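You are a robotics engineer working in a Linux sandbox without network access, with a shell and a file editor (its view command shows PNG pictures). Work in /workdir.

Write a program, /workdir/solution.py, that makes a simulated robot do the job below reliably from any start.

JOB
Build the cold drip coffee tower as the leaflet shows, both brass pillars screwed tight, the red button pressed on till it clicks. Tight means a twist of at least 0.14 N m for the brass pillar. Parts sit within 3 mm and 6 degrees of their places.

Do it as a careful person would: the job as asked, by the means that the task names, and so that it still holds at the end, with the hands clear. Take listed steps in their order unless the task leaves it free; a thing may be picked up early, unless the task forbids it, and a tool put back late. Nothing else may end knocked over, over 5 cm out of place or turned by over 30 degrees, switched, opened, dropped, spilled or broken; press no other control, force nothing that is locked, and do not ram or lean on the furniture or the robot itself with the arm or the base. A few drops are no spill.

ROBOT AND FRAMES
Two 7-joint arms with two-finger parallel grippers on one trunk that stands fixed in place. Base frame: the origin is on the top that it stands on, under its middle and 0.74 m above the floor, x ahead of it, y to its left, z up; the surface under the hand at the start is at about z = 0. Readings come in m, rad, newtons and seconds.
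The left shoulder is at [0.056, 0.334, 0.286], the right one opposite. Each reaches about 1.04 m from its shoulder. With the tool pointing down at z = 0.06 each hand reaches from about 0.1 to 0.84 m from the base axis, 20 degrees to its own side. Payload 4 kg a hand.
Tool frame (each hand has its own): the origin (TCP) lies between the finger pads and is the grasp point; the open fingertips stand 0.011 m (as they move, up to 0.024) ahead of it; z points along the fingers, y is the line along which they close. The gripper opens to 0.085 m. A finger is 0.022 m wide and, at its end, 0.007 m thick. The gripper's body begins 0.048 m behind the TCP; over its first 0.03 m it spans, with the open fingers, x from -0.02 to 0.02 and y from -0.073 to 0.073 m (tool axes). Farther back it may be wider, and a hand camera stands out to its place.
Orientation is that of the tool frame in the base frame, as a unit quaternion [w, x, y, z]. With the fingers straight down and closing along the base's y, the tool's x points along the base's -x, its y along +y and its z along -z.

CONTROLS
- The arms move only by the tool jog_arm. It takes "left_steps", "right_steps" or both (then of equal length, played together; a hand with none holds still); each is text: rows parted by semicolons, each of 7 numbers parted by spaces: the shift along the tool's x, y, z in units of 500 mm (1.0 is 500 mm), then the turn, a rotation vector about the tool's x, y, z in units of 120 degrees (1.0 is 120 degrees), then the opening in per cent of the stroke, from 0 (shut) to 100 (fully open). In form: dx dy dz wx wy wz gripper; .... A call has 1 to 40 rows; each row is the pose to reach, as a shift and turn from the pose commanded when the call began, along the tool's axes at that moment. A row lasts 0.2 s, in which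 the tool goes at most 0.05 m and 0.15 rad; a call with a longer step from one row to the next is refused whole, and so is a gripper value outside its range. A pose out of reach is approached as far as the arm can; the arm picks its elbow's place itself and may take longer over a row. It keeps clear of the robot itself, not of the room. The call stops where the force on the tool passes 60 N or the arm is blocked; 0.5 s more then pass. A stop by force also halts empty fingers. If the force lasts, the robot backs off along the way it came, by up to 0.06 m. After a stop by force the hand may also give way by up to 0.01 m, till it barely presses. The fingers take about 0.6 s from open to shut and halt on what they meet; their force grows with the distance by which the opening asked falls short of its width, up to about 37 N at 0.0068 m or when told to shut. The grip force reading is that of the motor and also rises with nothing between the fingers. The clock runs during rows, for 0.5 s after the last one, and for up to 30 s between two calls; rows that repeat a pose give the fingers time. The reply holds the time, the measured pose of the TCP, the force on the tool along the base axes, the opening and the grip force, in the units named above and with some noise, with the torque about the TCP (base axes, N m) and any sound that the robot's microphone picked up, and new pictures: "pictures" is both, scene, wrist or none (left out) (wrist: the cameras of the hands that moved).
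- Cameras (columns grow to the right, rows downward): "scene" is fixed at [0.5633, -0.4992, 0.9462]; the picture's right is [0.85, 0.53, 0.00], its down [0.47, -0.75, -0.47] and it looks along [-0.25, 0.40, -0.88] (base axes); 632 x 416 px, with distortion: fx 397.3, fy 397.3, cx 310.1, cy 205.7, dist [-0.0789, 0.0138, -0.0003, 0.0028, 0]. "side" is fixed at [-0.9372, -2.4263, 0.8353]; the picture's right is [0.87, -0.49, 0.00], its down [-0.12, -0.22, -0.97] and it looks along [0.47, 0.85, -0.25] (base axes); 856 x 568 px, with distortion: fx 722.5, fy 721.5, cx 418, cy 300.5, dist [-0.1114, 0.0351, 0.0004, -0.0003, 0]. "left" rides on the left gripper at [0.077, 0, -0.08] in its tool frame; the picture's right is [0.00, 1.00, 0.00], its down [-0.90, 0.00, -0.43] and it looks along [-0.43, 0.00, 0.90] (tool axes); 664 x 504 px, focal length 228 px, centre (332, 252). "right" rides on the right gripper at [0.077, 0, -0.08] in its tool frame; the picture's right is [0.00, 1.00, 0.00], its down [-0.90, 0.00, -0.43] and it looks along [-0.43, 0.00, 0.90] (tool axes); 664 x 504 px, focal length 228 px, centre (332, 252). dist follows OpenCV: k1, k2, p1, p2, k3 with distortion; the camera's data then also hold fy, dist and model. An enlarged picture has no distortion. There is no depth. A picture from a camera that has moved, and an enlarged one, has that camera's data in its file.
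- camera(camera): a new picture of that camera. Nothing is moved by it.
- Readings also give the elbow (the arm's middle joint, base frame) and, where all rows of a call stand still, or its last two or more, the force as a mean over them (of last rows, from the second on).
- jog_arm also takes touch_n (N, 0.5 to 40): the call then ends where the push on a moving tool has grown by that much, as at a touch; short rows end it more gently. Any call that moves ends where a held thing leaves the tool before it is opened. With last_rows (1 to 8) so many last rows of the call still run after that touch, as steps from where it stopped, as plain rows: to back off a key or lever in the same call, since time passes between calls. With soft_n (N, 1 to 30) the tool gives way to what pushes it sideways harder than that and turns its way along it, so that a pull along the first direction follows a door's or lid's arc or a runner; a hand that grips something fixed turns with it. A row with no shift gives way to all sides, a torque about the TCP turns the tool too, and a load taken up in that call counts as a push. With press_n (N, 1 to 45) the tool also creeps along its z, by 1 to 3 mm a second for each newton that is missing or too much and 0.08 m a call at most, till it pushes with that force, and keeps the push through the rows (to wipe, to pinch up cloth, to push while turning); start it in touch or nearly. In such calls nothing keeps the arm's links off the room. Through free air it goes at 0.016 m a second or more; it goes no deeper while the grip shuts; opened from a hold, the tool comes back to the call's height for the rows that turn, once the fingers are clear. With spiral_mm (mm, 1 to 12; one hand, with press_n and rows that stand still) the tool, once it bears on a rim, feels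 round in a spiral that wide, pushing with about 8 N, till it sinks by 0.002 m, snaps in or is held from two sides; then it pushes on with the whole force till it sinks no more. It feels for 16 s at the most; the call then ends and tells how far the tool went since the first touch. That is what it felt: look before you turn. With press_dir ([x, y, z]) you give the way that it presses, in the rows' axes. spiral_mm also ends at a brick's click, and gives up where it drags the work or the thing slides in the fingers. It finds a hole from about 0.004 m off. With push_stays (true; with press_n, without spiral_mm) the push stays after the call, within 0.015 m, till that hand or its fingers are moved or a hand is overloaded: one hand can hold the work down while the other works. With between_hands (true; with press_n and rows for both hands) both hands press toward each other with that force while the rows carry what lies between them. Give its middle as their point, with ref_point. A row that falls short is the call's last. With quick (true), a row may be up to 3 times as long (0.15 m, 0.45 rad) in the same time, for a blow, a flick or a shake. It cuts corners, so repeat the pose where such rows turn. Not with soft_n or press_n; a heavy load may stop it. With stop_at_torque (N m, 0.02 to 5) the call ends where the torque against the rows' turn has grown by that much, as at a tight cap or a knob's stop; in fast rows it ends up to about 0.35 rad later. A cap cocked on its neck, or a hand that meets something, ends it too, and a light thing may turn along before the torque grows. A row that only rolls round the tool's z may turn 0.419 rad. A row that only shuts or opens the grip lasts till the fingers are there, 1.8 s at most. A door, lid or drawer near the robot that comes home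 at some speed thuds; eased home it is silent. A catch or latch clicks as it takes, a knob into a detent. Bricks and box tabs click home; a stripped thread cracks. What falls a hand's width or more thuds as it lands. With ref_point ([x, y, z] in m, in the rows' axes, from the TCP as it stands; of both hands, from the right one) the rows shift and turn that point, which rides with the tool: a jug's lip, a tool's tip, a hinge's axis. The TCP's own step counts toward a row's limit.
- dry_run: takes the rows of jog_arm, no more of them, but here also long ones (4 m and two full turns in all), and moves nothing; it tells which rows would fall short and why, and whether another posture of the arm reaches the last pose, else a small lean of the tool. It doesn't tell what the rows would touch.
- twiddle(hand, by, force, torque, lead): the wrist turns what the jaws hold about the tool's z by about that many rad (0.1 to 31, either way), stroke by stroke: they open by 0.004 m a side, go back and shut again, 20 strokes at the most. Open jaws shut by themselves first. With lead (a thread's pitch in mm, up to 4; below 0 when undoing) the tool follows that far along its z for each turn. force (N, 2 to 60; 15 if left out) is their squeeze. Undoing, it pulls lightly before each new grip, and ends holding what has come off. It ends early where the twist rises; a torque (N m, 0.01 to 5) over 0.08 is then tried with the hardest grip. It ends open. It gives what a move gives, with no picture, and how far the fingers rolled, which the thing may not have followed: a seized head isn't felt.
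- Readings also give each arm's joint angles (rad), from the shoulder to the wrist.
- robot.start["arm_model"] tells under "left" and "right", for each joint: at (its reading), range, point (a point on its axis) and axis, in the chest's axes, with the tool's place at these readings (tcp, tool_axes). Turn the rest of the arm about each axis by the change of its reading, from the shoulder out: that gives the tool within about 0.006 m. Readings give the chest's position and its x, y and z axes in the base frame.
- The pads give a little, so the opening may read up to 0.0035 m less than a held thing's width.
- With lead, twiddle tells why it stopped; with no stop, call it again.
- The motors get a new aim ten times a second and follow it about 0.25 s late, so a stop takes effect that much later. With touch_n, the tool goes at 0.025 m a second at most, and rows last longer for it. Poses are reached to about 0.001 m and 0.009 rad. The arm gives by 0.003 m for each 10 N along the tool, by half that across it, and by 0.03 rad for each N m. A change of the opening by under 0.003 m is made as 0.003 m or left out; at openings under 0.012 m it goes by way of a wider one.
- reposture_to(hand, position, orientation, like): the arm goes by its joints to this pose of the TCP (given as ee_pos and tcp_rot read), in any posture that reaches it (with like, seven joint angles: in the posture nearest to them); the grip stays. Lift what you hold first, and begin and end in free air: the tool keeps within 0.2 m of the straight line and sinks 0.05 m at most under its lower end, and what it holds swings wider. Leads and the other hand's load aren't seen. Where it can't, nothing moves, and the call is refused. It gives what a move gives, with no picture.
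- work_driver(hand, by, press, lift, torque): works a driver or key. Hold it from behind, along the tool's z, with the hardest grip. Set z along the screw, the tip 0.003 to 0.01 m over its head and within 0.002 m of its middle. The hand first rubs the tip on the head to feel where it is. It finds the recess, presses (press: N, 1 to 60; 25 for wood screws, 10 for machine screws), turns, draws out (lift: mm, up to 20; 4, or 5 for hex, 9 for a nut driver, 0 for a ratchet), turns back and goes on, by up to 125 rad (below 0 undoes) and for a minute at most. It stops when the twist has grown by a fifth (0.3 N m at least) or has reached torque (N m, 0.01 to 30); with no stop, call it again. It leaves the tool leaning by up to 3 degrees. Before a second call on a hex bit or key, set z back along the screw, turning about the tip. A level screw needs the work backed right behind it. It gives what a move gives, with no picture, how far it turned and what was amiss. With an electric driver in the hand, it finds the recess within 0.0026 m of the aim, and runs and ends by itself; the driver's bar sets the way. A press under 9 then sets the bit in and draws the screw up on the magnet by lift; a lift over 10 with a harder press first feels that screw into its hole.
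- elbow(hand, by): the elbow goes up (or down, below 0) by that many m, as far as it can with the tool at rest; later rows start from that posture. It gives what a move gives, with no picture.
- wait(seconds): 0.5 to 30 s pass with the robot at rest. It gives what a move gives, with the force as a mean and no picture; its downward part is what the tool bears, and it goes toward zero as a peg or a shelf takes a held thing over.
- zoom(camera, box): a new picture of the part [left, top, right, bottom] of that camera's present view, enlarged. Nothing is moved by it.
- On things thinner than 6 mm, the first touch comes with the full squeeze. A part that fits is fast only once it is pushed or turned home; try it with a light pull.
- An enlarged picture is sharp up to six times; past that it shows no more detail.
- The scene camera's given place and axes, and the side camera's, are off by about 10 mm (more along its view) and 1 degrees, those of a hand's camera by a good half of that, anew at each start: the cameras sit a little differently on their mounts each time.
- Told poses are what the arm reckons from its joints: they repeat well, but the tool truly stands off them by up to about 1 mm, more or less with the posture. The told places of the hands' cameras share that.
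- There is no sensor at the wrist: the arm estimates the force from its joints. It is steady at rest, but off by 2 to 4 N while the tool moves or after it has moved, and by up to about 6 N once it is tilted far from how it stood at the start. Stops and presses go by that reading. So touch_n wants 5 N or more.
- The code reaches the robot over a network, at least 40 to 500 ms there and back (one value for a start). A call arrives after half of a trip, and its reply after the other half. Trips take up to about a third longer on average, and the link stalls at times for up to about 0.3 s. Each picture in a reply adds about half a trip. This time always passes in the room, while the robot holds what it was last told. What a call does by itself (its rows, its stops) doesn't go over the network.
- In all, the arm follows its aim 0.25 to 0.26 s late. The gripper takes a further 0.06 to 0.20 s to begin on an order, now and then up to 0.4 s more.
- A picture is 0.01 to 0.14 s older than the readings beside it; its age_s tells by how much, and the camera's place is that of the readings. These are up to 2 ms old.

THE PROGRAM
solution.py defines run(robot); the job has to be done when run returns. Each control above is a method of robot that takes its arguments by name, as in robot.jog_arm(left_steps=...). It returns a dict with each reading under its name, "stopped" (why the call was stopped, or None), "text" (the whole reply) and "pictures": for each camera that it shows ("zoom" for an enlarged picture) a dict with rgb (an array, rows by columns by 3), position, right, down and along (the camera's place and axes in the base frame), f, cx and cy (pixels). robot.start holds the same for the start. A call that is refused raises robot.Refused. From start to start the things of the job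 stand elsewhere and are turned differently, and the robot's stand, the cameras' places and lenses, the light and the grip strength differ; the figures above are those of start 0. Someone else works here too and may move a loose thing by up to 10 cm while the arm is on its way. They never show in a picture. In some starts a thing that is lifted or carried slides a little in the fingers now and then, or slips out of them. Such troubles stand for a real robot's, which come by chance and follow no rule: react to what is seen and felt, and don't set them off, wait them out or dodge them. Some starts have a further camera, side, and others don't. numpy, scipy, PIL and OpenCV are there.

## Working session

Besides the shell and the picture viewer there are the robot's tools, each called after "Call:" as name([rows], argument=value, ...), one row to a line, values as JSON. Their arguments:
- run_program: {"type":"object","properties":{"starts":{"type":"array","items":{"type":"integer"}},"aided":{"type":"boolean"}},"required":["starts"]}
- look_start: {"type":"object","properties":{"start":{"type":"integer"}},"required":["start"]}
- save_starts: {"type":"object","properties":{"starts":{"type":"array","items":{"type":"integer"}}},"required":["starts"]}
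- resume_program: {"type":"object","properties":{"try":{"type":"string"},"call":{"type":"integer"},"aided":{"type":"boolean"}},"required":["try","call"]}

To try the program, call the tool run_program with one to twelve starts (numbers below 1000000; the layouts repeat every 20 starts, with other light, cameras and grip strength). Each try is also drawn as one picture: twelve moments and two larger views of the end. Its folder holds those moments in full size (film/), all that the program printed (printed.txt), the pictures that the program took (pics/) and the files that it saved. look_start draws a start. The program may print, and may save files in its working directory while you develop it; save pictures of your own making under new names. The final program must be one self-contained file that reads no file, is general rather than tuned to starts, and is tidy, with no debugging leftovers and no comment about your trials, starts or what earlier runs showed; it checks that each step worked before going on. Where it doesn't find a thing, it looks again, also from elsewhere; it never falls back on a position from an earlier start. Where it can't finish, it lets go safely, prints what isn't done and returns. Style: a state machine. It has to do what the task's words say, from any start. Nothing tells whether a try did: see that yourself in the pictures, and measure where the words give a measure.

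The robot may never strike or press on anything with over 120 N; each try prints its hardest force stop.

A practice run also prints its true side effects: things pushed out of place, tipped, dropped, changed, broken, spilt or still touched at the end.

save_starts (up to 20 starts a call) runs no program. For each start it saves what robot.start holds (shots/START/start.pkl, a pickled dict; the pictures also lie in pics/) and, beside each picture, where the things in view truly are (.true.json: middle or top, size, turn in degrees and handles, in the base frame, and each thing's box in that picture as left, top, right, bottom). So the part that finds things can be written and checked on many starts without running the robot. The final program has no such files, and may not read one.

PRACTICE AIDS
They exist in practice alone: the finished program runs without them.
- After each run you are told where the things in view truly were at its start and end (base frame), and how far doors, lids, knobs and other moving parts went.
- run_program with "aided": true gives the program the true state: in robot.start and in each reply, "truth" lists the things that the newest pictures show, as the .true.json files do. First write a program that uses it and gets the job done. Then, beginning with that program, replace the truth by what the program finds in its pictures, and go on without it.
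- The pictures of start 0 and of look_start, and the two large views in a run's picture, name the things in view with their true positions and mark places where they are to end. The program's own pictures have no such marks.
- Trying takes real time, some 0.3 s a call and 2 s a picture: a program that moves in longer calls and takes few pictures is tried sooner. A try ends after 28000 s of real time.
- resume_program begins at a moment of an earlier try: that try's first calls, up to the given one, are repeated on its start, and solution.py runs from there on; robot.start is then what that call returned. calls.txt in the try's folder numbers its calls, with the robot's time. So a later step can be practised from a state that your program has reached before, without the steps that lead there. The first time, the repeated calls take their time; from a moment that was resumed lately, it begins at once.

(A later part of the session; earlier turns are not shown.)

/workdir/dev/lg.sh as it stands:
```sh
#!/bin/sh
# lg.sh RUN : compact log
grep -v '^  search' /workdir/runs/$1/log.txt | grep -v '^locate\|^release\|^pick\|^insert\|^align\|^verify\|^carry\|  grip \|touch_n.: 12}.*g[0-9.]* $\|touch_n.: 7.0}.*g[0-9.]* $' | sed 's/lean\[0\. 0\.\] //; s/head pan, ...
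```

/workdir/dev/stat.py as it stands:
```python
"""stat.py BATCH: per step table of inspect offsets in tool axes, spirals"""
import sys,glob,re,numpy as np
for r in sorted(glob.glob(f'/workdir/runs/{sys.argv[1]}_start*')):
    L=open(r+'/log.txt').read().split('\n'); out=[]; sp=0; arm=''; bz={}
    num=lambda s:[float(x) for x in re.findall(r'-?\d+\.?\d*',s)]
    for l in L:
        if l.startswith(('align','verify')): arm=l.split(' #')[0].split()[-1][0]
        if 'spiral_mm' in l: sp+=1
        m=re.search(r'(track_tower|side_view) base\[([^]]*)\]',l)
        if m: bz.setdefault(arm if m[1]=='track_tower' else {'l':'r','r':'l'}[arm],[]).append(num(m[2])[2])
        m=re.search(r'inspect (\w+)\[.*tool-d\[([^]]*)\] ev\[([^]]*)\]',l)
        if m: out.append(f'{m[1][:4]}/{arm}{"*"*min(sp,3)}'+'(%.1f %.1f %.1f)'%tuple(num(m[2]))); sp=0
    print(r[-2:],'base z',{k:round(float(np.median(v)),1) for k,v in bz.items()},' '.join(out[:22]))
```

Call:
run_program(starts=[80,68,69,70,71,72,74,76,78,79])

```text
start 80: the program ran to its end; ended at 982 s after 475 calls; force stops 0; side effects: none; picture: runs/023_start80/film.png
truly, at the start (base frame, m): drip tower base middle [0.299, 0.06, 0.061], turned -89.0 degrees; cork coaster middle [0.288, 0.214, 0.021], turned -93.0 degrees; glass carafe middle [0.324, -0.148, 0.036], turned 165.0 degrees; carafe collar middle [0.322, -0.285, 0.015], turned -98.0 degrees; walnut deck middle [0.362, 0.37, 0.02], turned -93.0 degrees; walnut deck middle [0.452, 0.364, 0.02], turned -93.0 degrees; pillar finial middle [0.383, 0.263, 0.019], turned 13.0 degrees; pillar finial middle [0.389, 0.095, 0.011], turned 179.0 degrees; amber coffee chamber middle [0.2, -0.204, 0.026], turned 171.0 degrees; stem filter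 middle [0.401, -0.239, 0.03], turned -169.0 degrees; drip spreader middle [0.452, -0.006, 0.007], turned -125.0 degrees; drip valve seat middle [0.564, -0.327, 0.02], turned 154.0 degrees; valve rod middle [0.415, -0.337, 0.05], turned -90.0 degrees; blue water tank middle [0.21, -0.325, 0.023], turned -58.0 degrees; tank lid middle [0.163, -0.103, 0.01], turned 24.0 degrees; brass pillar middle [0.45, 0.244, 0.051], turned -93.0 degrees
truly, at the end (base frame, m): drip tower base middle [0.296, 0.058, 0.061], turned -89.0 degrees; cork coaster middle [0.297, 0.058, 0.022], turned -77.0 degrees; glass carafe middle [0.297, 0.058, 0.052], turned -136.0 degrees; carafe collar middle [0.297, 0.057, 0.081], turned 2.0 degrees; walnut deck middle [0.297, 0.059, 0.104], turned 90.0 degrees; walnut deck middle [0.297, 0.058, 0.178], turned 91.0 degrees; pillar finial middle [0.296, 0.116, 0.193], turned -17.0 degrees; pillar finial middle [0.297, 0.001, 0.193], turned 156.0 degrees; amber coffee chamber middle [0.297, 0.059, 0.12], turned -124.0 degrees; drip spreader middle [0.298, 0.059, 0.147], turned -85.0 degrees; drip valve seat middle [0.303, 0.058, 0.185], turned -133.0 degrees; valve rod middle [0.283, 0.026, 0.185], turned 54.0 degrees; blue water tank middle [0.21, -0.325, 0.023], turned -58.0 degrees; tank lid middle [0.163, -0.103, 0.01], turned 24.0 degrees; brass pillar middle [0.296, 0.116, 0.151], turned -126.0 degrees; brass pillar middle [0.297, 0.0, 0.151], turned -125.0 degrees
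first pillar, pick: the pillar slipped out of the fingers
rod, insert: it stays 14 mm above its place
rod, insert: it stays 8 mm above its place
rod, verify: it isn't firmly in its place yet
rod, approach: neither hand can get at it
rod, approach: neither hand can get at it
rod, approach: neither hand can get at it
Not done: rod, tank, lid, button

start 68: the program ran to its end; ended at 240 s after 136 calls; force stops 0; side effects: none; picture: runs/023_start68/film.png
truly, at the start (base frame, m): drip tower base middle [0.238, 0.03, 0.061], turned 4.0 degrees; cork coaster middle [0.26, 0.21, 0.021], turned -90.0 degrees; glass carafe middle [0.38, -0.025, 0.028], turned 114.0 degrees; carafe collar middle [0.235, -0.101, 0.015], turned 175.0 degrees; walnut deck middle [0.325, 0.37, 0.02], turned -90.0 degrees; walnut deck middle [0.415, 0.37, 0.02], turned -90.0 degrees; pillar finial middle [0.37, 0.265, 0.019], turned -70.0 degrees; pillar finial middle [0.542, 0.388, 0.011], turned -110.0 degrees; amber coffee chamber middle [0.271, -0.435, 0.026], turned 72.0 degrees; stem filter middle [0.345, -0.187, 0.03], turned -90.0 degrees; drip spreader middle [0.275, -0.193, 0.015], turned -112.0 degrees; drip valve seat middle [0.173, -0.269, 0.02], turned -173.0 degrees; valve rod middle [0.365, -0.337, 0.05], turned -90.0 degrees; blue water tank middle [0.097, -0.062, 0.023], turned 27.0 degrees; tank lid middle [0.542, -0.324, 0.01], turned 145.0 degrees; brass pillar middle [0.42, 0.25, 0.051], turned -90.0 degrees
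truly, at the end (base frame, m): drip tower base middle [0.238, 0.03, 0.061], turned 4.0 degrees; cork coaster middle [0.239, 0.03, 0.022], turned -89.0 degrees; glass carafe middle [0.24, 0.03, 0.052], turned 154.0 degrees; carafe collar middle [0.24, 0.03, 0.081], turned -96.0 degrees; walnut deck middle [0.213, -0.04, 0.014], turned -177.0 degrees; walnut deck middle [0.415, 0.37, 0.02], turned -90.0 degrees; pillar finial middle [0.37, 0.265, 0.019], turned -70.0 degrees; pillar finial middle [0.542, 0.388, 0.011], turned -110.0 degrees; amber coffee chamber middle [0.271, -0.435, 0.026], turned 72.0 degrees; stem filter middle [0.345, -0.187, 0.03], turned -90.0 degrees; drip spreader middle [0.275, -0.193, 0.015], turned -112.0 degrees; drip valve seat middle [0.173, -0.269, 0.02], turned -173.0 degrees; valve rod middle [0.365, -0.337, 0.05], turned -90.0 degrees; blue water tank middle [0.097, -0.062, 0.023], turned 27.0 degrees; tank lid middle [0.542, -0.324, 0.01], turned 145.0 degrees; brass pillar middle [0.42, 0.25, 0.051], turned -90.0 degrees
lower deck, carry: the deck slipped out of the fingers
lower deck, approach: neither hand can get at it
lower deck, approach: neither hand can get at it
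lower deck, approach: neither hand can get at it
lower deck, approach: neither hand can get at it
Not done: lower deck, first pillar, second pillar, chamber, filter, spreader, upper deck, first finial, second finial, seat, rod, tank, lid, button

start 69: the program ran to its end; ended at 931 s after 506 calls; force stops 0; side effects: none; picture: runs/023_start69/film.png
truly, at the start (base frame, m): drip tower base middle [0.324, 0.043, 0.061], turned -6.0 degrees; cork coaster middle [0.294, 0.223, 0.021], turned -92.0 degrees; glass carafe middle [0.377, -0.079, 0.036], turned -9.0 degrees; carafe collar middle [0.457, 0.129, 0.007], turned 72.0 degrees; walnut deck middle [0.364, 0.381, 0.02], turned -92.0 degrees; walnut deck middle [0.454, 0.378, 0.02], turned -92.0 degrees; pillar finial middle [0.409, 0.264, 0.019], turned -20.0 degrees; pillar finial middle [0.261, -0.04, 0.011], turned 58.0 degrees; amber coffee chamber middle [0.31, -0.195, 0.034], turned -90.0 degrees; stem filter middle [0.395, -0.187, 0.03], turned -90.0 degrees; drip spreader middle [0.301, -0.119, 0.015], turned -178.0 degrees; drip valve seat middle [0.109, -0.111, 0.02], turned 77.0 degrees; valve rod middle [0.415, -0.337, 0.05], turned -90.0 degrees; blue water tank middle [0.465, -0.428, 0.023], turned 115.0 degrees; tank lid middle [0.506, -0.311, 0.017], turned 56.0 degrees; brass pillar middle [0.455, 0.258, 0.051], turned -92.0 degrees
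truly, at the end (base frame, m): drip tower base middle [0.324, 0.043, 0.061], turned -7.0 degrees; cork coaster middle [0.324, 0.043, 0.022], turned -102.0 degrees; glass carafe middle [0.325, 0.043, 0.052], turned 1.0 degrees; carafe collar middle [0.325, 0.043, 0.081], turned 52.0 degrees; walnut deck middle [0.324, 0.043, 0.104], turned 173.0 degrees; walnut deck middle [0.324, 0.043, 0.178], turned 173.0 degrees; pillar finial middle [0.266, 0.049, 0.193], turned -64.0 degrees; pillar finial middle [0.382, 0.037, 0.193], turned 58.0 degrees; amber coffee chamber middle [0.324, 0.043, 0.12], turned -80.0 degrees; stem filter middle [0.324, 0.043, 0.12], turned -50.0 degrees; drip spreader middle [0.323, 0.043, 0.147], turned -149.0 degrees; drip valve seat middle [0.323, 0.043, 0.18], turned 117.0 degrees; valve rod middle [0.323, 0.043, 0.214], turned -41.0 degrees; blue water tank middle [0.323, 0.043, 0.209], turned -175.0 degrees; tank lid middle [0.323, 0.044, 0.236], turned 93.0 degrees; brass pillar middle [0.266, 0.05, 0.151], turned -134.0 degrees
second finial, pick: it is not under the hand
The tower is built.

start 70: the program ran to its end; ended at 1027 s after 505 calls; force stops 0; side effects: none; picture: runs/023_start70/film.png
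truly, at the start (base frame, m): drip tower base middle [0.234, 0.025, 0.061], turned 155.0 degrees; cork coaster middle [0.248, 0.172, 0.021], turned -83.0 degrees; glass carafe middle [0.072, -0.106, 0.028], turned -36.0 degrees; carafe collar middle [0.403, -0.308, 0.015], turned 133.0 degrees; walnut deck middle [0.292, 0.339, 0.02], turned -83.0 degrees; walnut deck middle [0.381, 0.35, 0.02], turned -83.0 degrees; pillar finial middle [0.289, 0.24, 0.019], turned -83.0 degrees; pillar finial middle [0.378, 0.08, 0.011], turned -108.0 degrees; amber coffee chamber middle [0.384, -0.09, 0.026], turned -19.0 degrees; stem filter middle [0.345, -0.237, 0.03], turned -90.0 degrees; drip spreader middle [0.422, -0.503, 0.007], turned 126.0 degrees; drip valve seat middle [0.297, -0.328, 0.028], turned 123.0 degrees; valve rod middle [0.365, -0.387, 0.05], turned -90.0 degrees; blue water tank middle [0.283, -0.48, 0.023], turned -99.0 degrees; tank lid middle [0.224, -0.11, 0.015], turned 157.0 degrees; brass pillar middle [0.401, 0.232, 0.051], turned -83.0 degrees
truly, at the end (base frame, m): drip tower base middle [0.234, 0.025, 0.061], turned 155.0 degrees; cork coaster middle [0.234, 0.025, 0.022], turned 147.0 degrees; glass carafe middle [0.234, 0.025, 0.052], turned 162.0 degrees; carafe collar middle [0.235, 0.025, 0.081], turned -169.0 degrees; walnut deck middle [0.234, 0.026, 0.104], turned 155.0 degrees; walnut deck middle [0.234, 0.025, 0.178], turned 155.0 degrees; pillar finial middle [0.181, 0.05, 0.193], turned -102.0 degrees; pillar finial middle [0.286, 0.0, 0.193], turned -98.0 degrees; amber coffee chamber middle [0.235, 0.026, 0.12], turned 1.0 degrees; stem filter middle [0.235, 0.026, 0.12], turned -52.0 degrees; drip spreader middle [0.236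, 0.026, 0.147], turned -134.0 degrees; drip valve seat middle [0.234, 0.026, 0.18], turned 172.0 degrees; valve rod middle [0.235, 0.026, 0.214], turned -12.0 degrees; blue water tank middle [0.235, 0.026, 0.209], turned 16.0 degrees; tank lid middle [0.235, 0.025, 0.236], turned 126.0 degrees; brass pillar middle [0.181, 0.05, 0.151], turned -177.0 degrees
The tower is built.

start 71: the program ran to its end; ended at 722 s after 316 calls; force stops 0; side effects: none; picture: runs/023_start71/film.png
truly, at the start (base frame, m): drip tower base middle [0.282, 0.089, 0.061], turned -172.0 degrees; cork coaster middle [0.31, 0.21, 0.021], turned -90.0 degrees; glass carafe middle [0.442, -0.006, 0.028], turned 139.0 degrees; carafe collar middle [0.171, -0.065, 0.007], turned -138.0 degrees; walnut deck middle [0.375, 0.37, 0.02], turned -90.0 degrees; walnut deck middle [0.465, 0.37, 0.02], turned -90.0 degrees; pillar finial middle [0.395, 0.25, 0.019], turned -90.0 degrees; pillar finial middle [0.242, 0.311, 0.011], turned 47.0 degrees; amber coffee chamber middle [0.192, -0.301, 0.026], turned -156.0 degrees; stem filter middle [0.368, -0.166, 0.03], turned 2.0 degrees; drip spreader middle [0.472, -0.11, 0.015], turned -90.0 degrees; drip valve seat middle [0.39, -0.097, 0.028], turned -41.0 degrees; valve rod middle [0.415, -0.337, 0.05], turned -90.0 degrees; blue water tank middle [0.558, -0.378, 0.023], turned -19.0 degrees; tank lid middle [0.48, -0.244, 0.018], turned 101.0 degrees; brass pillar middle [0.47, 0.25, 0.051], turned -90.0 degrees
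truly, at the end (base frame, m): drip tower base middle [0.282, 0.089, 0.061], turned -173.0 degrees; cork coaster middle [0.283, 0.09, 0.022], turned -79.0 degrees; glass carafe middle [0.283, 0.09, 0.052], turned -161.0 degrees; carafe collar middle [0.284, 0.09, 0.081], turned -148.0 degrees; walnut deck middle [0.282, 0.09, 0.104], turned -173.0 degrees; walnut deck middle [0.465, 0.37, 0.02], turned -90.0 degrees; pillar finial middle [0.395, 0.25, 0.019], turned -90.0 degrees; pillar finial middle [0.242, 0.311, 0.011], turned 47.0 degrees; amber coffee chamber middle [0.151, -0.355, 0.026], turned -157.0 degrees; stem filter middle [0.368, -0.166, 0.03], turned 2.0 degrees; drip spreader middle [0.472, -0.11, 0.015], turned -90.0 degrees; drip valve seat middle [0.39, -0.097, 0.028], turned -41.0 degrees; valve rod middle [0.415, -0.337, 0.05], turned -90.0 degrees; blue water tank middle [0.558, -0.378, 0.023], turned -19.0 degrees; tank lid middle [0.48, -0.244, 0.018], turned 101.0 degrees; brass pillar middle [0.34, 0.097, 0.151], turned -114.0 degrees
first pillar, carry: the pillar slipped out of the fingers
chamber, pick: it is not under the hand
chamber, pick: the left arm stopped: it fell short
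chamber, pick: the left arm stopped: it fell short
chamber, pick: the left arm stopped: it fell short
chamber, pick: the left arm stopped: it fell short
chamber, pick: the left arm stopped: it fell short
chamber, pick: the left arm stopped: it fell short
chamber, pick: the left arm stopped: it fell short
chamber, pick: the left arm stopped: it fell short
chamber, pick: the left arm stopped: it fell short
chamber, pick: the left arm stopped: it fell short
chamber, pick: the left arm stopped: it fell short
chamber, pick: the left arm stopped: it fell short
chamber, pick: the left arm stopped: it fell short
Not done: chamber, filter, spreader, upper deck, first finial, second finial, seat, rod, tank, lid, button

start 72: the program ran to its end; ended at 947 s after 497 calls; force stops 0; side effects: none; picture: runs/023_start72/film.png
truly, at the start (base frame, m): drip tower base middle [0.321, 0.039, 0.061], turned -104.0 degrees; cork coaster middle [0.298, 0.206, 0.021], turned -88.0 degrees; glass carafe middle [0.642, -0.264, 0.028], turned -91.0 degrees; carafe collar middle [0.442, -0.007, 0.007], turned -15.0 degrees; walnut deck middle [0.358, 0.368, 0.02], turned -88.0 degrees; walnut deck middle [0.448, 0.371, 0.02], turned -88.0 degrees; pillar finial middle [0.381, 0.248, 0.019], turned -88.0 degrees; pillar finial middle [0.229, -0.055, 0.011], turned 54.0 degrees; amber coffee chamber middle [0.372, -0.403, 0.026], turned -165.0 degrees; stem filter middle [0.385, -0.165, 0.03], turned -100.0 degrees; drip spreader middle [0.3, -0.105, 0.015], turned 9.0 degrees; drip valve seat middle [0.427, -0.273, 0.028], turned -110.0 degrees; valve rod middle [0.415, -0.337, 0.05], turned -90.0 degrees; blue water tank middle [0.278, -0.368, 0.029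], turned -12.0 degrees; tank lid middle [0.173, -0.189, 0.01], turned 7.0 degrees; brass pillar middle [0.456, 0.251, 0.051], turned -88.0 degrees
truly, at the end (base frame, m): drip tower base middle [0.32, 0.04, 0.061], turned -104.0 degrees; cork coaster middle [0.32, 0.04, 0.022], turned -88.0 degrees; glass carafe middle [0.32, 0.04, 0.052], turned -82.0 degrees; carafe collar middle [0.32, 0.04, 0.081], turned 4.0 degrees; walnut deck middle [0.32, 0.039, 0.104], turned -104.0 degrees; walnut deck middle [0.321, 0.039, 0.178], turned -104.0 degrees; pillar finial middle [0.334, 0.096, 0.193], turned -98.0 degrees; pillar finial middle [0.307, -0.017, 0.193], turned 24.0 degrees; amber coffee chamber middle [0.32, 0.038, 0.12], turned -55.0 degrees; stem filter middle [0.32, 0.038, 0.12], turned -71.0 degrees; drip spreader middle [0.32, 0.039, 0.147], turned 9.0 degrees; drip valve seat middle [0.321, 0.039, 0.18], turned -59.0 degrees; valve rod middle [0.321, 0.039, 0.214], turned -30.0 degrees; blue water tank middle [0.321, 0.039, 0.209], turned 98.0 degrees; tank lid middle [0.321, 0.039, 0.236], turned 67.0 degrees; brass pillar middle [0.334, 0.096, 0.151], turned -118.0 degrees
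first finial, set_down: the hand finds no way to put it down
The tower is built.

start 74: the program ran to its end; ended at 1014 s after 505 calls; force stops 0; side effects: none; picture: runs/023_start74/film.png
truly, at the start (base frame, m): drip tower base middle [0.277, 0.096, 0.061], turned -170.0 degrees; cork coaster middle [0.297, 0.22, 0.021], turned -93.0 degrees; glass carafe middle [0.155, -0.07, 0.028], turned -146.0 degrees; carafe collar middle [0.469, -0.226, 0.015], turned 116.0 degrees; walnut deck middle [0.37, 0.377, 0.02], turned -93.0 degrees; walnut deck middle [0.46, 0.373, 0.02], turned -93.0 degrees; pillar finial middle [0.355, 0.265, 0.019], turned -92.0 degrees; pillar finial middle [0.272, -0.036, 0.011], turned 164.0 degrees; amber coffee chamber middle [0.441, -0.436, 0.026], turned -87.0 degrees; stem filter middle [0.395, -0.187, 0.03], turned -90.0 degrees; drip spreader middle [0.553, -0.224, 0.007], turned -59.0 degrees; drip valve seat middle [0.328, -0.155, 0.028], turned -96.0 degrees; valve rod middle [0.415, -0.337, 0.05], turned -90.0 degrees; blue water tank middle [0.186, -0.169, 0.023], turned 91.0 degrees; tank lid middle [0.382, -0.017, 0.01], turned -132.0 degrees; brass pillar middle [0.459, 0.253, 0.051], turned -93.0 degrees
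truly, at the end (base frame, m): drip tower base middle [0.277, 0.096, 0.061], turned -170.0 degrees; cork coaster middle [0.276, 0.096, 0.022], turned -70.0 degrees; glass carafe middle [0.276, 0.096, 0.052], turned -92.0 degrees; carafe collar middle [0.277, 0.096, 0.081], turned 176.0 degrees; walnut deck middle [0.277, 0.096, 0.104], turned -170.0 degrees; walnut deck middle [0.277, 0.096, 0.178], turned -170.0 degrees; pillar finial middle [0.334, 0.105, 0.193], turned -118.0 degrees; pillar finial middle [0.22, 0.086, 0.193], turned 164.0 degrees; amber coffee chamber middle [0.278, 0.097, 0.12], turned 3.0 degrees; stem filter middle [0.278, 0.097, 0.12], turned -51.0 degrees; drip spreader middle [0.278, 0.097, 0.147], turned 1.0 degrees; drip valve seat middle [0.278, 0.097, 0.18], turned -86.0 degrees; valve rod middle [0.278, 0.097, 0.214], turned -19.0 degrees; blue water tank middle [0.278, 0.097, 0.209], turned 22.0 degrees; tank lid middle [0.279, 0.097, 0.236], turned -131.0 degrees; brass pillar middle [0.334, 0.105, 0.151], turned -116.0 degrees
seat, pick: it is not under the hand
The tower is built.

start 76: the program ran to its end; ended at 1022 s after 514 calls; force stops 0; side effects: none; picture: runs/023_start76/film.png
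truly, at the start (base frame, m): drip tower base middle [0.296, 0.064, 0.061], turned 90.0 degrees; cork coaster middle [0.31, 0.21, 0.021], turned -90.0 degrees; glass carafe middle [0.209, -0.175, 0.028], turned -34.0 degrees; carafe collar middle [0.56, -0.205, 0.007], turned 105.0 degrees; walnut deck middle [0.375, 0.37, 0.02], turned -90.0 degrees; walnut deck middle [0.465, 0.37, 0.02], turned -90.0 degrees; pillar finial middle [0.395, 0.25, 0.019], turned -90.0 degrees; pillar finial middle [0.395, 0.142, 0.011], turned 160.0 degrees; amber coffee chamber middle [0.184, -0.265, 0.026], turned 88.0 degrees; stem filter middle [0.395, -0.187, 0.03], turned -90.0 degrees; drip spreader middle [0.146, -0.076, 0.007], turned 33.0 degrees; drip valve seat middle [0.53, -0.359, 0.02], turned -122.0 degrees; valve rod middle [0.415, -0.337, 0.05], turned -90.0 degrees; blue water tank middle [0.313, -0.355, 0.031], turned 26.0 degrees; tank lid middle [0.429, -0.002, 0.01], turned 140.0 degrees; brass pillar middle [0.47, 0.25, 0.051], turned -90.0 degrees
truly, at the end (base frame, m): drip tower base middle [0.296, 0.064, 0.061], turned 90.0 degrees; cork coaster middle [0.297, 0.064, 0.022], turned -80.0 degrees; glass carafe middle [0.297, 0.064, 0.052], turned -146.0 degrees; carafe collar middle [0.297, 0.065, 0.081], turned 143.0 degrees; walnut deck middle [0.297, 0.065, 0.104], turned 90.0 degrees; walnut deck middle [0.296, 0.064, 0.178], turned 90.0 degrees; pillar finial middle [0.296, 0.122, 0.193], turned -120.0 degrees; pillar finial middle [0.296, 0.006, 0.193], turned 140.0 degrees; amber coffee chamber middle [0.297, 0.065, 0.12], turned 128.0 degrees; stem filter middle [0.297, 0.064, 0.12], turned -27.0 degrees; drip spreader middle [0.297, 0.064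, 0.147], turned 23.0 degrees; drip valve seat middle [0.296, 0.064, 0.18], turned -32.0 degrees; valve rod middle [0.296, 0.063, 0.214], turned -6.0 degrees; blue water tank middle [0.296, 0.064, 0.209], turned 126.0 degrees; tank lid middle [0.297, 0.063, 0.236], turned 170.0 degrees; brass pillar middle [0.296, 0.122, 0.151], turned -124.0 degrees
tank, pick: the tank slipped out of the fingers
The tower is built.

start 78: the program ran to its end; ended at 962 s after 498 calls; force stops 0; side effects: none; picture: runs/023_start78/film.png
truly, at the start (base frame, m): drip tower base middle [0.3, 0.061, 0.061], turned -47.0 degrees; cork coaster middle [0.304, 0.218, 0.021], turned -86.0 degrees; glass carafe middle [0.203, -0.338, 0.028], turned 137.0 degrees; carafe collar middle [0.309, -0.461, 0.007], turned -172.0 degrees; walnut deck middle [0.359, 0.381, 0.02], turned -86.0 degrees; walnut deck middle [0.449, 0.387, 0.02], turned -86.0 degrees; pillar finial middle [0.387, 0.263, 0.019], turned -86.0 degrees; pillar finial middle [0.538, 0.389, 0.011], turned 122.0 degrees; amber coffee chamber middle [0.125, -0.093, 0.026], turned 156.0 degrees; stem filter middle [0.395, -0.187, 0.03], turned -90.0 degrees; drip spreader middle [0.351, -0.283, 0.015], turned -180.0 degrees; drip valve seat middle [0.473, -0.349, 0.028], turned -176.0 degrees; valve rod middle [0.415, -0.337, 0.05], turned -90.0 degrees; blue water tank middle [0.21, -0.076, 0.023], turned -173.0 degrees; tank lid middle [0.612, -0.216, 0.01], turned 30.0 degrees; brass pillar middle [0.462, 0.267, 0.051], turned -86.0 degrees
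truly, at the end (base frame, m): drip tower base middle [0.3, 0.062, 0.061], turned -47.0 degrees; cork coaster middle [0.301, 0.061, 0.022], turned -46.0 degrees; glass carafe middle [0.301, 0.062, 0.052], turned 167.0 degrees; carafe collar middle [0.302, 0.062, 0.081], turned -131.0 degrees; walnut deck middle [0.301, 0.062, 0.104], turned 133.0 degrees; walnut deck middle [0.3, 0.061, 0.178], turned 133.0 degrees; pillar finial middle [0.341, 0.019, 0.193], turned -166.0 degrees; pillar finial middle [0.261, 0.104, 0.193], turned 32.0 degrees; amber coffee chamber middle [0.301, 0.062, 0.12], turned 116.0 degrees; stem filter middle [0.301, 0.062, 0.12], turned -60.0 degrees; drip spreader middle [0.301, 0.062, 0.147], turned -169.0 degrees; drip valve seat middle [0.301, 0.061, 0.18], turned -116.0 degrees; valve rod middle [0.3, 0.061, 0.214], turned -30.0 degrees; blue water tank middle [0.3, 0.061, 0.209], turned 168.0 degrees; tank lid middle [0.3, 0.062, 0.236], turned 70.0 degrees; brass pillar middle [0.261, 0.104, 0.151], turned -132.0 degrees
The tower is built.

start 79: the program ran to its end; ended at 886 s after 496 calls; force stops 0; side effects: none; picture: runs/023_start79/film.png
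truly, at the start (base frame, m): drip tower base middle [0.279, 0.048, 0.061], turned -97.0 degrees; cork coaster middle [0.265, 0.225, 0.021], turned -98.0 degrees; glass carafe middle [0.371, -0.101, 0.036], turned 11.0 degrees; carafe collar middle [0.49, -0.221, 0.015], turned 61.0 degrees; walnut deck middle [0.351, 0.374, 0.02], turned -98.0 degrees; walnut deck middle [0.44, 0.362, 0.02], turned -98.0 degrees; pillar finial middle [0.387, 0.255, 0.019], turned -132.0 degrees; pillar finial middle [0.184, -0.085, 0.011], turned 19.0 degrees; amber coffee chamber middle [0.186, -0.277, 0.026], turned 72.0 degrees; stem filter middle [0.419, -0.192, 0.03], turned 169.0 degrees; drip spreader middle [0.62, -0.221, 0.007], turned -39.0 degrees; drip valve seat middle [0.099, -0.067, 0.02], turned -81.0 degrees; valve rod middle [0.415, -0.337, 0.05], turned -90.0 degrees; blue water tank middle [0.319, -0.28, 0.031], turned 115.0 degrees; tank lid middle [0.3, -0.379, 0.015], turned 2.0 degrees; brass pillar middle [0.429, 0.242, 0.051], turned -98.0 degrees
truly, at the end (base frame, m): drip tower base middle [0.279, 0.048, 0.061], turned -97.0 degrees; cork coaster middle [0.279, 0.048, 0.022], turned -98.0 degrees; glass carafe middle [0.278, 0.047, 0.052], turned 61.0 degrees; carafe collar middle [0.279, 0.047, 0.081], turned 140.0 degrees; walnut deck middle [0.279, 0.048, 0.104], turned 83.0 degrees; walnut deck middle [0.279, 0.048, 0.178], turned 83.0 degrees; pillar finial middle [0.286, 0.106, 0.193], turned -172.0 degrees; pillar finial middle [0.272, -0.009, 0.193], turned 60.0 degrees; amber coffee chamber middle [0.279, 0.047, 0.12], turned 141.0 degrees; stem filter middle [0.279, 0.047, 0.12], turned -126.0 degrees; drip spreader middle [0.278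, 0.046, 0.147], turned 71.0 degrees; drip valve seat middle [0.28, 0.048, 0.18], turned -71.0 degrees; valve rod middle [0.28, 0.048, 0.214], turned 12.0 degrees; blue water tank middle [0.28, 0.048, 0.209], turned -155.0 degrees; tank lid middle [0.28, 0.048, 0.236], turned 83.0 degrees; brass pillar middle [0.286, 0.106, 0.151], turned -130.0 degrees
The tower is built.
```

```bash
cd /workdir; sh dev/lg.sh 023_start80 190 | sed -n '/== approach seat/,$p' | head -75
```

```text
== approach seat left #379 t782.3 real1753 cpu96 mb301
 plan right yaw 130 open 44 q [-2.76 -0.7 -2.42 1.52 -0.49 1.11 -0.43]
 fit#383 refind seat[ 564. -327.4 0. ] d[-0. 0.8 0. ] tool-d[-0.6 -0.5 -0. ] ev[0.81]
 near 0.81 seat[ 563.9 -327.4 -0.1] lean[0. 0.]
 fit#385 measure_part seat[ 563.8 -327.5 -0. ] d[-0.1 -0.1 -0. ] tool-d[0. 0.2 0. ] ev[0.8]
 load#390 seat[ 563.6 -327.2 40.3] tool-d[0. 0. 0.] -0.4:[0.48] -1.3:[0.48] -7.7:[0.2] -16.3:[0.05]
 yaw -140 q [-1.69 -0.27 -2.56 1.62 -0.15 1.29 -0.15] grip 19.9
 load#392 seat[251.2 19.7 240.6] lean[ 0.1 -0.1] tool-d[0. 0. 0.] 0.4:[0.48] 0.0:[0.49] -6.4:[0.16] -20.4:[0.06]
 fit#393 track_tower deck[297.2 58.1 174.2] yaw 90.6 d[ 0.5 -0. -0.1] tool-d[0.4 0.3 0.1] ev[0.75]
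 fit#394 measure_mate deck[297.1 58.2 174.2] yaw 90.6 d[-0.1 0.1 -0. ] tool-d[-0. -0.1 0. ] ev[0.8]
 fit#398 side_view deck[296.6 58.3 174.1] yaw 90.6 d[-0.6 0.2 -0.2] tool-d[-0.4 -0.6 0.2] ev[0.66]
 load#398 seat[297.5 58.6 191. ] lean[-0. -0.4] tool-d[ 0.9 -0.1 -0.6] 0.6:[0.45, 0.5] 0.6:[0.44, 0.49] 0.6:[0.45, 0.5] -7.6:[0.12, 0.03] -22.1:[0.05, 0.04]
 #400 t814.9 jog_arm {'touch_n': 7.0} p[297.4 58.3 211.8] F[1.0, -1.6, -0.7] w19.9 g27.4 15: TOUCH
 RESULT seat off [0.5 0.1 0.4]
 fit#405 side_view deck[296.7 58.4 174. ] yaw 90.6 d[-0.5 0.3 -0.2] tool-d[-0.2 -0.6 0.2] ev[0.65]
 fit#405 inspect seat[297.3 57.9 159.8] lean[0. 0.2] d[ 0.2 -0.2 -0.2] tool-d[-0. 0.3 0.2] ev[0.64, 0.52]
== approach rod right #405 t818.4 real1822 cpu98 mb301
 plan right yaw -180 open 29 q [-2.58 -0.43 -2.29 2.01 -0.42 0.89 0.53]
 fit#408 refind stand[ 415.9 -337.4 8. ] d[0.1 0.4 0. ] tool-d[ 0.1 -0.4 -0. ] ev[0.61]
 near 0.61 stand[ 415.9 -337.4 8. ] lean[0. 0.]
 fit#410 measure_part stand[ 415.7 -337.1 8. ] d[-0.2 0.3 0. ] tool-d[-0.2 -0.3 -0. ] ev[0.62]
 #414 t832.2 jog_arm {} p[ 415.5 -336.7 112. ] F[-0.1, -0.6, -0.8] w6.1 g0.0 GRIPDIP 33.0->0.0
 load#415 rod[ 415.7 -336.8 41.6] lean[-0.8 0. ] tool-d[0.9 0.1 6.3] 0.0:[0.22] -6.3:[0.52] -7.9:[0.46] -19.2:[0.48] SLID
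 yaw -90 q [-1.81 -0.29 -2.56 1.54 -0.15 1.37 0.84] grip 5.3
 load#417 rod[297.8 -1.6 235.4] lean[-0. 0.6] tool-d[-0.2 0. 4.7] -0.0:[0.2] -4.7:[0.34] -10.4:[0.31] -18.1:[0.3] SLID
 fit#418 track_tower deck[297.2 58.1 174.1] yaw 90.6 d[ 0. 0. -0.1] tool-d[0. 0. 0.1] ev[0.54]
 fit#419 measure_mate seat[297. 58.1 159.9] d[-0.3 0.1 -0. ] tool-d[ 0.1 -0.3 0. ] ev[0.81]
 fit#423 side_view deck[296.7 58.5 174.1] yaw 90.6 d[-0.5 0.4 -0.1] tool-d[ 0.4 -0.5 0.1] ev[0.62]
 load#423 rod[297.5 57.7 196.2] lean[-0. -0.1] tool-d[-0.1 -0. 11.1] -2.3:[0.14, 0.27] -2.3:[0.18, 0.26] -6.4:[0.09, 0.28] -11.1:[0.17, 0.31] -19.7:[0.19, 0.26] SLID
 #425 t845.4 jog_arm {'touch_n': 7.0} p[297.4 59.1 275.4] F[1.2, 0.0, -0.5] w5.3 g33.4 10: TOUCH
 #426 t862.7 jog_arm {'press_n': 10, 'spiral_mm': 3, 'press_dir': [0.005959644715890048, 4.4938086203047944e-05, 0.9999822401500081]} p[298. 56.6 273.7] F[-0.4, -0.1, 5.6] w5.3 g33.4 the rig
 #427 t864.1 jog_arm {'touch_n': 7.0} p[297.9 56.1 273.8] F[-0.1, -0.6, 0.5] w5.3 g33.3 3: TOUCH
 #428 t881.4 jog_arm {'press_n': 10, 'spiral_mm': 3, 'press_dir': [-0.0013903684476354033, 0.004251126548525517, 0.9999899973492977]} p[298.1 58.1 272. ] F[0.2, -1.2, 6.9] w5.3 g33.2 the rig
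 !! Trouble it stays 14 mm above its place
recover rod right #428 t881.4 real2012 cpu101 mb301
 load#430 rod[297.2 57.2 231.6] lean[-0.1 -0.2] tool-d[0. 0. 0.] 0.0:[0.31] -4.0:[0.28] -13.4:[0.33] -16.3:[0.2]
 yaw -70 q [-1.76 -0.34 -2.4 1.47 -0.23 1.43 1.28] grip 5.3
 load#432 rod[316.6 1.1 237.8] lean[ 0.2 -0.1] tool-d[0. 0. 0.] 0.1:[0.3] -3.1:[0.29] -13.5:[0.27] -15.3:[0.27]
 fit#433 track_tower deck[297.5 57.4 174.1] yaw 90.6 d[ 0.3 -0.8 -0. ] tool-d[-0.8 0. 0. ] ev[0.53]
 fit#434 measure_mate seat[297.4 56.6 159.9] d[-0.2 -0.5 0. ] tool-d[-0.5 -0.3 -0. ] ev[0.77]
 fit#438 side_view deck[296.9 57.8 174. ] yaw 90.6 d[-0.6 0.4 -0.1] tool-d[ 0.6 -0.4 0.1] ev[0.62]
 load#438 rod[296.7 58.3 204.3] lean[ 0.3 -0.3] tool-d[ 1.5 -0.5 2.6] -2.6:[0.24, 0.32] -2.4:[0.23, 0.3] -5.5:[0.23, 0.36] -10.5:[0.22, 0.34] -15.5:[0.18, 0.34] SLID
 #440 t894.4 jog_arm {'touch_n': 7.0} p[298. 57.2 271.9] F[-0.8, 0.2, -1.2] w5.3 g33.7 14: TOUCH
 #441 t911.7 jog_arm {'press_n': 10, 'spiral_mm': 3, 'press_dir': [0.011667958716371114, -0.00013363147794734866, 0.9999319181234395]} p[301.4 57.5 269.9] F[-3.7, 1.7, 6.9] w5.3 g33.1 the ri
 #442 t913.2 jog_arm {'touch_n': 7.0} p[301.4 57.2 270.1] F[-1.8, -0.2, -0.7] w5.3 g33.2 4: TOUCH
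 #443 t930.3 jog_arm {'press_n': 10, 'spiral_mm': 3, 'press_dir': [0.009530265491682203, 0.0030254493682155188, 0.999950009098344]} p[303.3 56.7 268.6] F[-1.9, 2.6, 5.1] w5.7 g33.0 the right
 !! Trouble it stays 8 mm above its place
recover rod right #443 t930.3 real2189 cpu102 mb301
 load#445 rod[304.9 55.6 226.9] lean[-0.2 -0.1] tool-d[0. 0. 0.] -0.0:[0.26] -5.8:[0.3] -9.1:[0.32] -18.5:[0.32]
 yaw -50 q [-1.76 -0.4 -2.34 1.4 -0.27 1.46 1.69] grip 5.3
 load#447 rod[337.9 9.2 219.4] lean[-0.5 0.8] tool-d[-0.1 0.1 18.5] -0.1:[0.3] -5.7:[0.36] -8.9:[0.3] -18.5:[0.38] SLID
 fit#448 track_tower deck[297.8 57.1 174.1] yaw 90.6 d[ 0.3 -0.3 -0. ] tool-d[-0.4 0.1 0. ] ev[0.6]
 fit#449 measure_mate seat[298. 57. 159.9] d[0.1 0. 0. ] tool-d[-0. 0.1 0. ] ev[0.79]
 fit#453 side_view deck[297.1 57.7 173.9] yaw 90.6 d[-0.7 0.6 -0.1] tool-d[ 0.9 -0.2 0.1] ev[0.62]
 load#453 rod[298.9 55.6 204.6] lean[-0.3 0.5] tool-d[-1.1 -0.1 2.4] -2.4:[0.31, 0.39] -2.5:[0.31, 0.37] -2.8:[0.26, 0.37] -10.7:[0.29, 0.36] -18.2:[0.18, 0.03]
 #455 t941.6 jog_arm {'touch_n': 7.0} p[298.2 56.8 300.2] F[1.9, 0.1, -0.8] w5.3 g32.9 10: TOUCH
 #456 t953.8 jog_arm {'press_n': 10, 'spiral_mm': 3, 'press_dir': [-0.004645833868424568, -0.004592924173115031, 0.9999786604099143]} p[295. 57. 280.4] F[2.7, -1.4, -1.5] w5.3 g33.1 the righ
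 RESULT rod off [-3.3 0.8 -0.8]
 fit#461 side_view deck[297.1 57.8 173.9] yaw 90.6 d[-0.8 0.7 -0.2] tool-d[ 1. -0.2 0.2] ev[0.66]
 fit#461 inspect rod[298.8 56.5 174.2] lean[0. 0.5] d[ 0.8 -0.4 2.8] tool-d[-0.8 0.3 -2.9] ev[0.02, 0.03]
 fit#464 side_view deck[297.1 57.8 173.9] yaw 90.6 d[-0.8 0.7 -0.2] tool-d[0.6 0.8 0.2] ev[0.66]
 fit#464 inspect rod[298.5 57.8 168.9] lean[-2.2 -0.8] d[ 0.5 0.8 -2.5] tool-d[-0.7 0.7 2.5] ev[0.19, 0.02]
 fit#464 inspect rod[292.2 61. 175.7] lean[-0.9 0.5] d[-5.8 4. 1.3] tool-d[ 4.9 5. -1.3] ev[0.22, 0.12]
 fit#464 inspect rod[296. 51.2 182.8] lean[-0.6 0.3] d[-2. -5.8 1.4] tool-d[ 3. -5.3 -1.5] ev[0.21, 0.13]
 fit#464 inspect rod[296.7 51.4 192.7] lean[-1.5 -0.2] d[-1.3 -5.6 1.4] tool-d[ 2.3 -5.2 -1.4] ev[0.18, 0.17]
 !! Trouble it isn't firmly in its place yet
recover rod right #464 t960.5 real2283 cpu103 mb301
== approach rod right #466 t963.3 real2286 cpu103 mb301
 plan right yaw -9 open 29 q [-1.74 -0.39 -2.49 1.39 -0.22 1.44 2.23]
 fit#469 refind rod[294.8 52. 182.7] lean[-1.1 0.2] d[-1.2 0.8 -0.1] tool-d[1.4 0.6 0.1] ev[0.05]
 near 0.10 rod[289.7 51.6 182.8] lean[0. 0.]
 near 0.16 rod[333.8 49. 184.6] lean[-57.3 -0. ]
== approach rod right #469 t966.1 real2294 cpu105 mb301
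 !! Trouble neither hand can get at it
recover rod right #469 t966.1 real2294 cpu106 mb301
```

```bash
cd /workdir && python3 dev/stat.py 023
```

```text
68 base z {'l': 0.5, 'r': 0.5} coas/l(-0.2 -1.0 0.4) cara/r(0.8 0.2 1.1) coll/r(-0.1 0.5 0.6)
69 base z {'l': 0.5, 'r': 0.3} coas/l(-0.3 0.4 0.8) cara/r(0.1 -0.1 0.6) coll/l(0.7 0.3 0.8) deck/l(0.2 0.0 0.5) pill/l(-0.4 0.3 0.8) pill/l(-0.1 0.2 0.2) cham/r(-0.2 0.3 0.2) filt/r(0.4 -0.1 0.0) spre/r(-0.3 0.1 -0.1) deck/l(-0.6 0.0 0.9) fini/r(0.4 -0.5 0.6) fini/l(-0.0 0.3 0.3) seat/r(-0.8 0.1 0.1) rod/r(0.6 0.1 -0.6) tank/r(0.1 0.0 0.3) lid/r(-0.9 0.3 0.1) butt/r(-0.0 -0.3 -0.3)
70 base z {'l': 0.1, 'r': 0.1} coas/l(0.1 -0.5 0.6) cara/r(-0.2 0.3 0.6) coll/r(-0.7 0.5 0.6) deck/l(-0.0 -0.8 0.5) pill/l(0.1 -0.1 0.6) pill/l(-0.1 -0.3 0.6) cham/r(0.7 -0.3 0.1) filt/r(0.2 -0.2 -0.1) spre/r(0.6 -0.2 -0.1) deck/l(0.0 -0.0 0.8) fini/l(-0.1 0.3 0.6) fini/l(0.1 0.1 0.5) seat/r(0.1 -0.0 0.2) rod/r(0.9 -0.2 0.2) tank/r(-0.2 -0.6 0.4) lid/r(-0.7 -0.0 0.1) butt/l(0.0 0.8 -0.1)
71 base z {'l': 0.5, 'r': 0.4} coas/l(0.4 -0.2 0.9) cara/r(0.5 0.0 0.9) coll/r(0.5 0.8 0.9) deck/l(-0.2 -0.3 0.3) pill/l(-0.0 0.3 0.1) pill/l(0.2 -0.4 0.1)
72 base z {'l': -0.1, 'r': -0.1} coas/l(-0.1 -0.0 0.5) cara/r(-0.3 0.1 0.5) coll/r(-0.6 -0.3 0.0) deck/l(-0.4 -0.2 -0.5) pill/l(-0.6 0.2 -0.1) pill/l(-0.3 0.1 -0.0) cham/r(0.2 0.6 0.0) filt/r(-0.2 0.6 -0.0) spre/r(0.0 -0.2 0.1) deck/l(-0.2 0.8 0.6) fini/r(-0.1 0.0 0.2) fini/l(-0.2 0.1 0.5) seat/r(0.1 -0.2 0.2) rod/r(0.3 -0.3 -0.7) tank/r(0.4 0.0 0.4) lid/l(0.3 0.3 -0.3) butt/r(-0.2 -1.0 -0.6)
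74 base z {'l': -0.2, 'r': 0.4} coas/l(-0.4 0.9 0.9) cara/r(0.3 -0.0 0.4) coll/r(-1.2 0.3 0.4) deck/l(0.6 -0.0 0.4) pill/l(-1.0 0.2 0.2) pill/l(0.1 0.1 -0.5) cham/r(-0.1 -1.0 0.2) filt/r(0.0 -0.7 -0.1) spre/r(0.4 -0.4 0.1) deck/l(0.2 -0.3 0.8) fini/r(-0.6 -0.2 0.8) fini/l(-0.1 0.1 0.4) seat/r(0.4 -0.3 0.2) rod/r(-0.9 -0.7 0.1) tank/r(-0.3 0.7 0.2) lid/r(-0.0 0.7 -0.5) butt/r(-0.2 -0.1 -0.1)
76 base z {'l': -0.7, 'r': 0.6} coas/l(-0.6 -0.1 3.0) cara/r(0.0 0.0 1.0) coll/r(0.4 0.4 0.8) deck/l(-0.9 -0.7 0.3) pill/l(-0.1 0.1 1.0) pill/l(0.1 -0.0 -0.2) cham/l(0.1 -0.3 0.1) filt/r(-0.2 -0.2 -0.1) spre/r(-0.4 -0.3 0.1) deck/l(-0.1 -0.1 0.7) fini/l(-0.4 0.1 0.7) fini/l(0.4 0.5 0.2) seat/r(0.6 -0.3 0.1) rod/r(0.7 0.1 -1.2) tank/r(-0.0 -0.2 0.5) lid/r(-0.4 0.5 -0.5) butt/r(0.0 -0.0 -0.5)
78 base z {'l': 0.2, 'r': -0.4} coas/l(0.3 -0.1 0.4) cara/l(0.2 0.4 0.6) coll/r(0.6 -0.8 -0.1) deck/l(-0.3 -0.4 0.3) pill/l(0.5 -0.2 0.5) pill/l(0.6 -0.2 0.6) cham/r(0.1 -0.2 0.1) filt/r(0.3 0.2 0.0) spre/r(-0.2 -0.2 0.1) deck/l(0.3 0.2 0.8) fini/l(-0.1 -0.4 0.3) fini/l(-0.2 0.0 0.2) seat/r(0.3 0.5 0.2) rod/r(0.0 -0.3 -0.4) tank/r(-0.4 0.1 0.2) lid/r(-0.6 0.3 -0.5) butt/r(-0.0 0.3 -0.4)
79 base z {'l': -0.1, 'r': -0.1} coas/l(0.3 -0.6 -0.0) cara/r(-0.6 0.2 0.4) coll/r(-0.5 0.1 0.6) deck/l(0.8 -0.4 -0.2) pill/l(-1.9 0.5 0.7) pill/l(-0.8 -0.6 1.2) cham/l(-0.2 0.4 0.3) filt/r(0.6 0.4 -0.2) spre/r(-0.6 0.2 -0.2) deck/l(-0.4 -0.3 1.4) fini/r(-0.5 0.3 0.3) fini/l(-0.3 0.4 0.8) seat/r(0.7 -0.2 0.1) rod/r(0.1 0.2 0.2) tank/r(-0.4 0.2 0.5) lid/r(0.5 0.2 -0.2) butt/r(0.3 -0.1 -0.4)
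80 base z {'l': 0.2, 'r': 0.2} coas/l(-0.1 -0.1 0.4) cara/r(-0.3 0.1 0.5) coll/r(-1.5 0.4 0.6) deck/l(-0.2 0.2 0.2) pill/l*(-0.7 2.1 2.9) pill/l(0.2 -0.0 0.8) cham/l(-0.2 -0.2 0.1) filt/r(-0.1 1.0 -0.1) spre/r(0.2 1.0 0.1) deck/l(-0.0 -0.3 0.8) fini/l(0.3 0.4 0.5) fini/l(0.0 -0.0 0.3) seat/r(-0.0 0.3 0.2) rod/r***(-0.8 0.3 -2.9) rod/r(-0.7 0.7 2.5) rod/r(4.9 5.0 -1.3) rod/r(3.0 -5.3 -1.5) rod/r(2.3 -5.2 -1.4)
```

```bash
cd /workdir && ls runs/023_start80/f4[1-6]*load_rod* && python3 - <<'E'
import cv2,numpy as np,glob
f=sorted(glob.glob('runs/023_start80/f4[1-6]*load_rod*'))
ims=[cv2.imread(x) for x in f]
a=np.hstack([ims[0],ims[1]]); cv2.imwrite('dev/t.png',np.vstack([a,ims[2],ims[5]]))
E
```

```text
runs/023_start80/f415_load_rod.jpg
runs/023_start80/f417_load_rod.jpg
runs/023_start80/f423_load_rod.jpg
runs/023_start80/f430_load_rod.jpg
runs/023_start80/f432_load_rod.jpg
runs/023_start80/f438_load_rod.jpg
runs/023_start80/f445_load_rod.jpg
runs/023_start80/f447_load_rod.jpg
runs/023_start80/f453_load_rod.jpg
```

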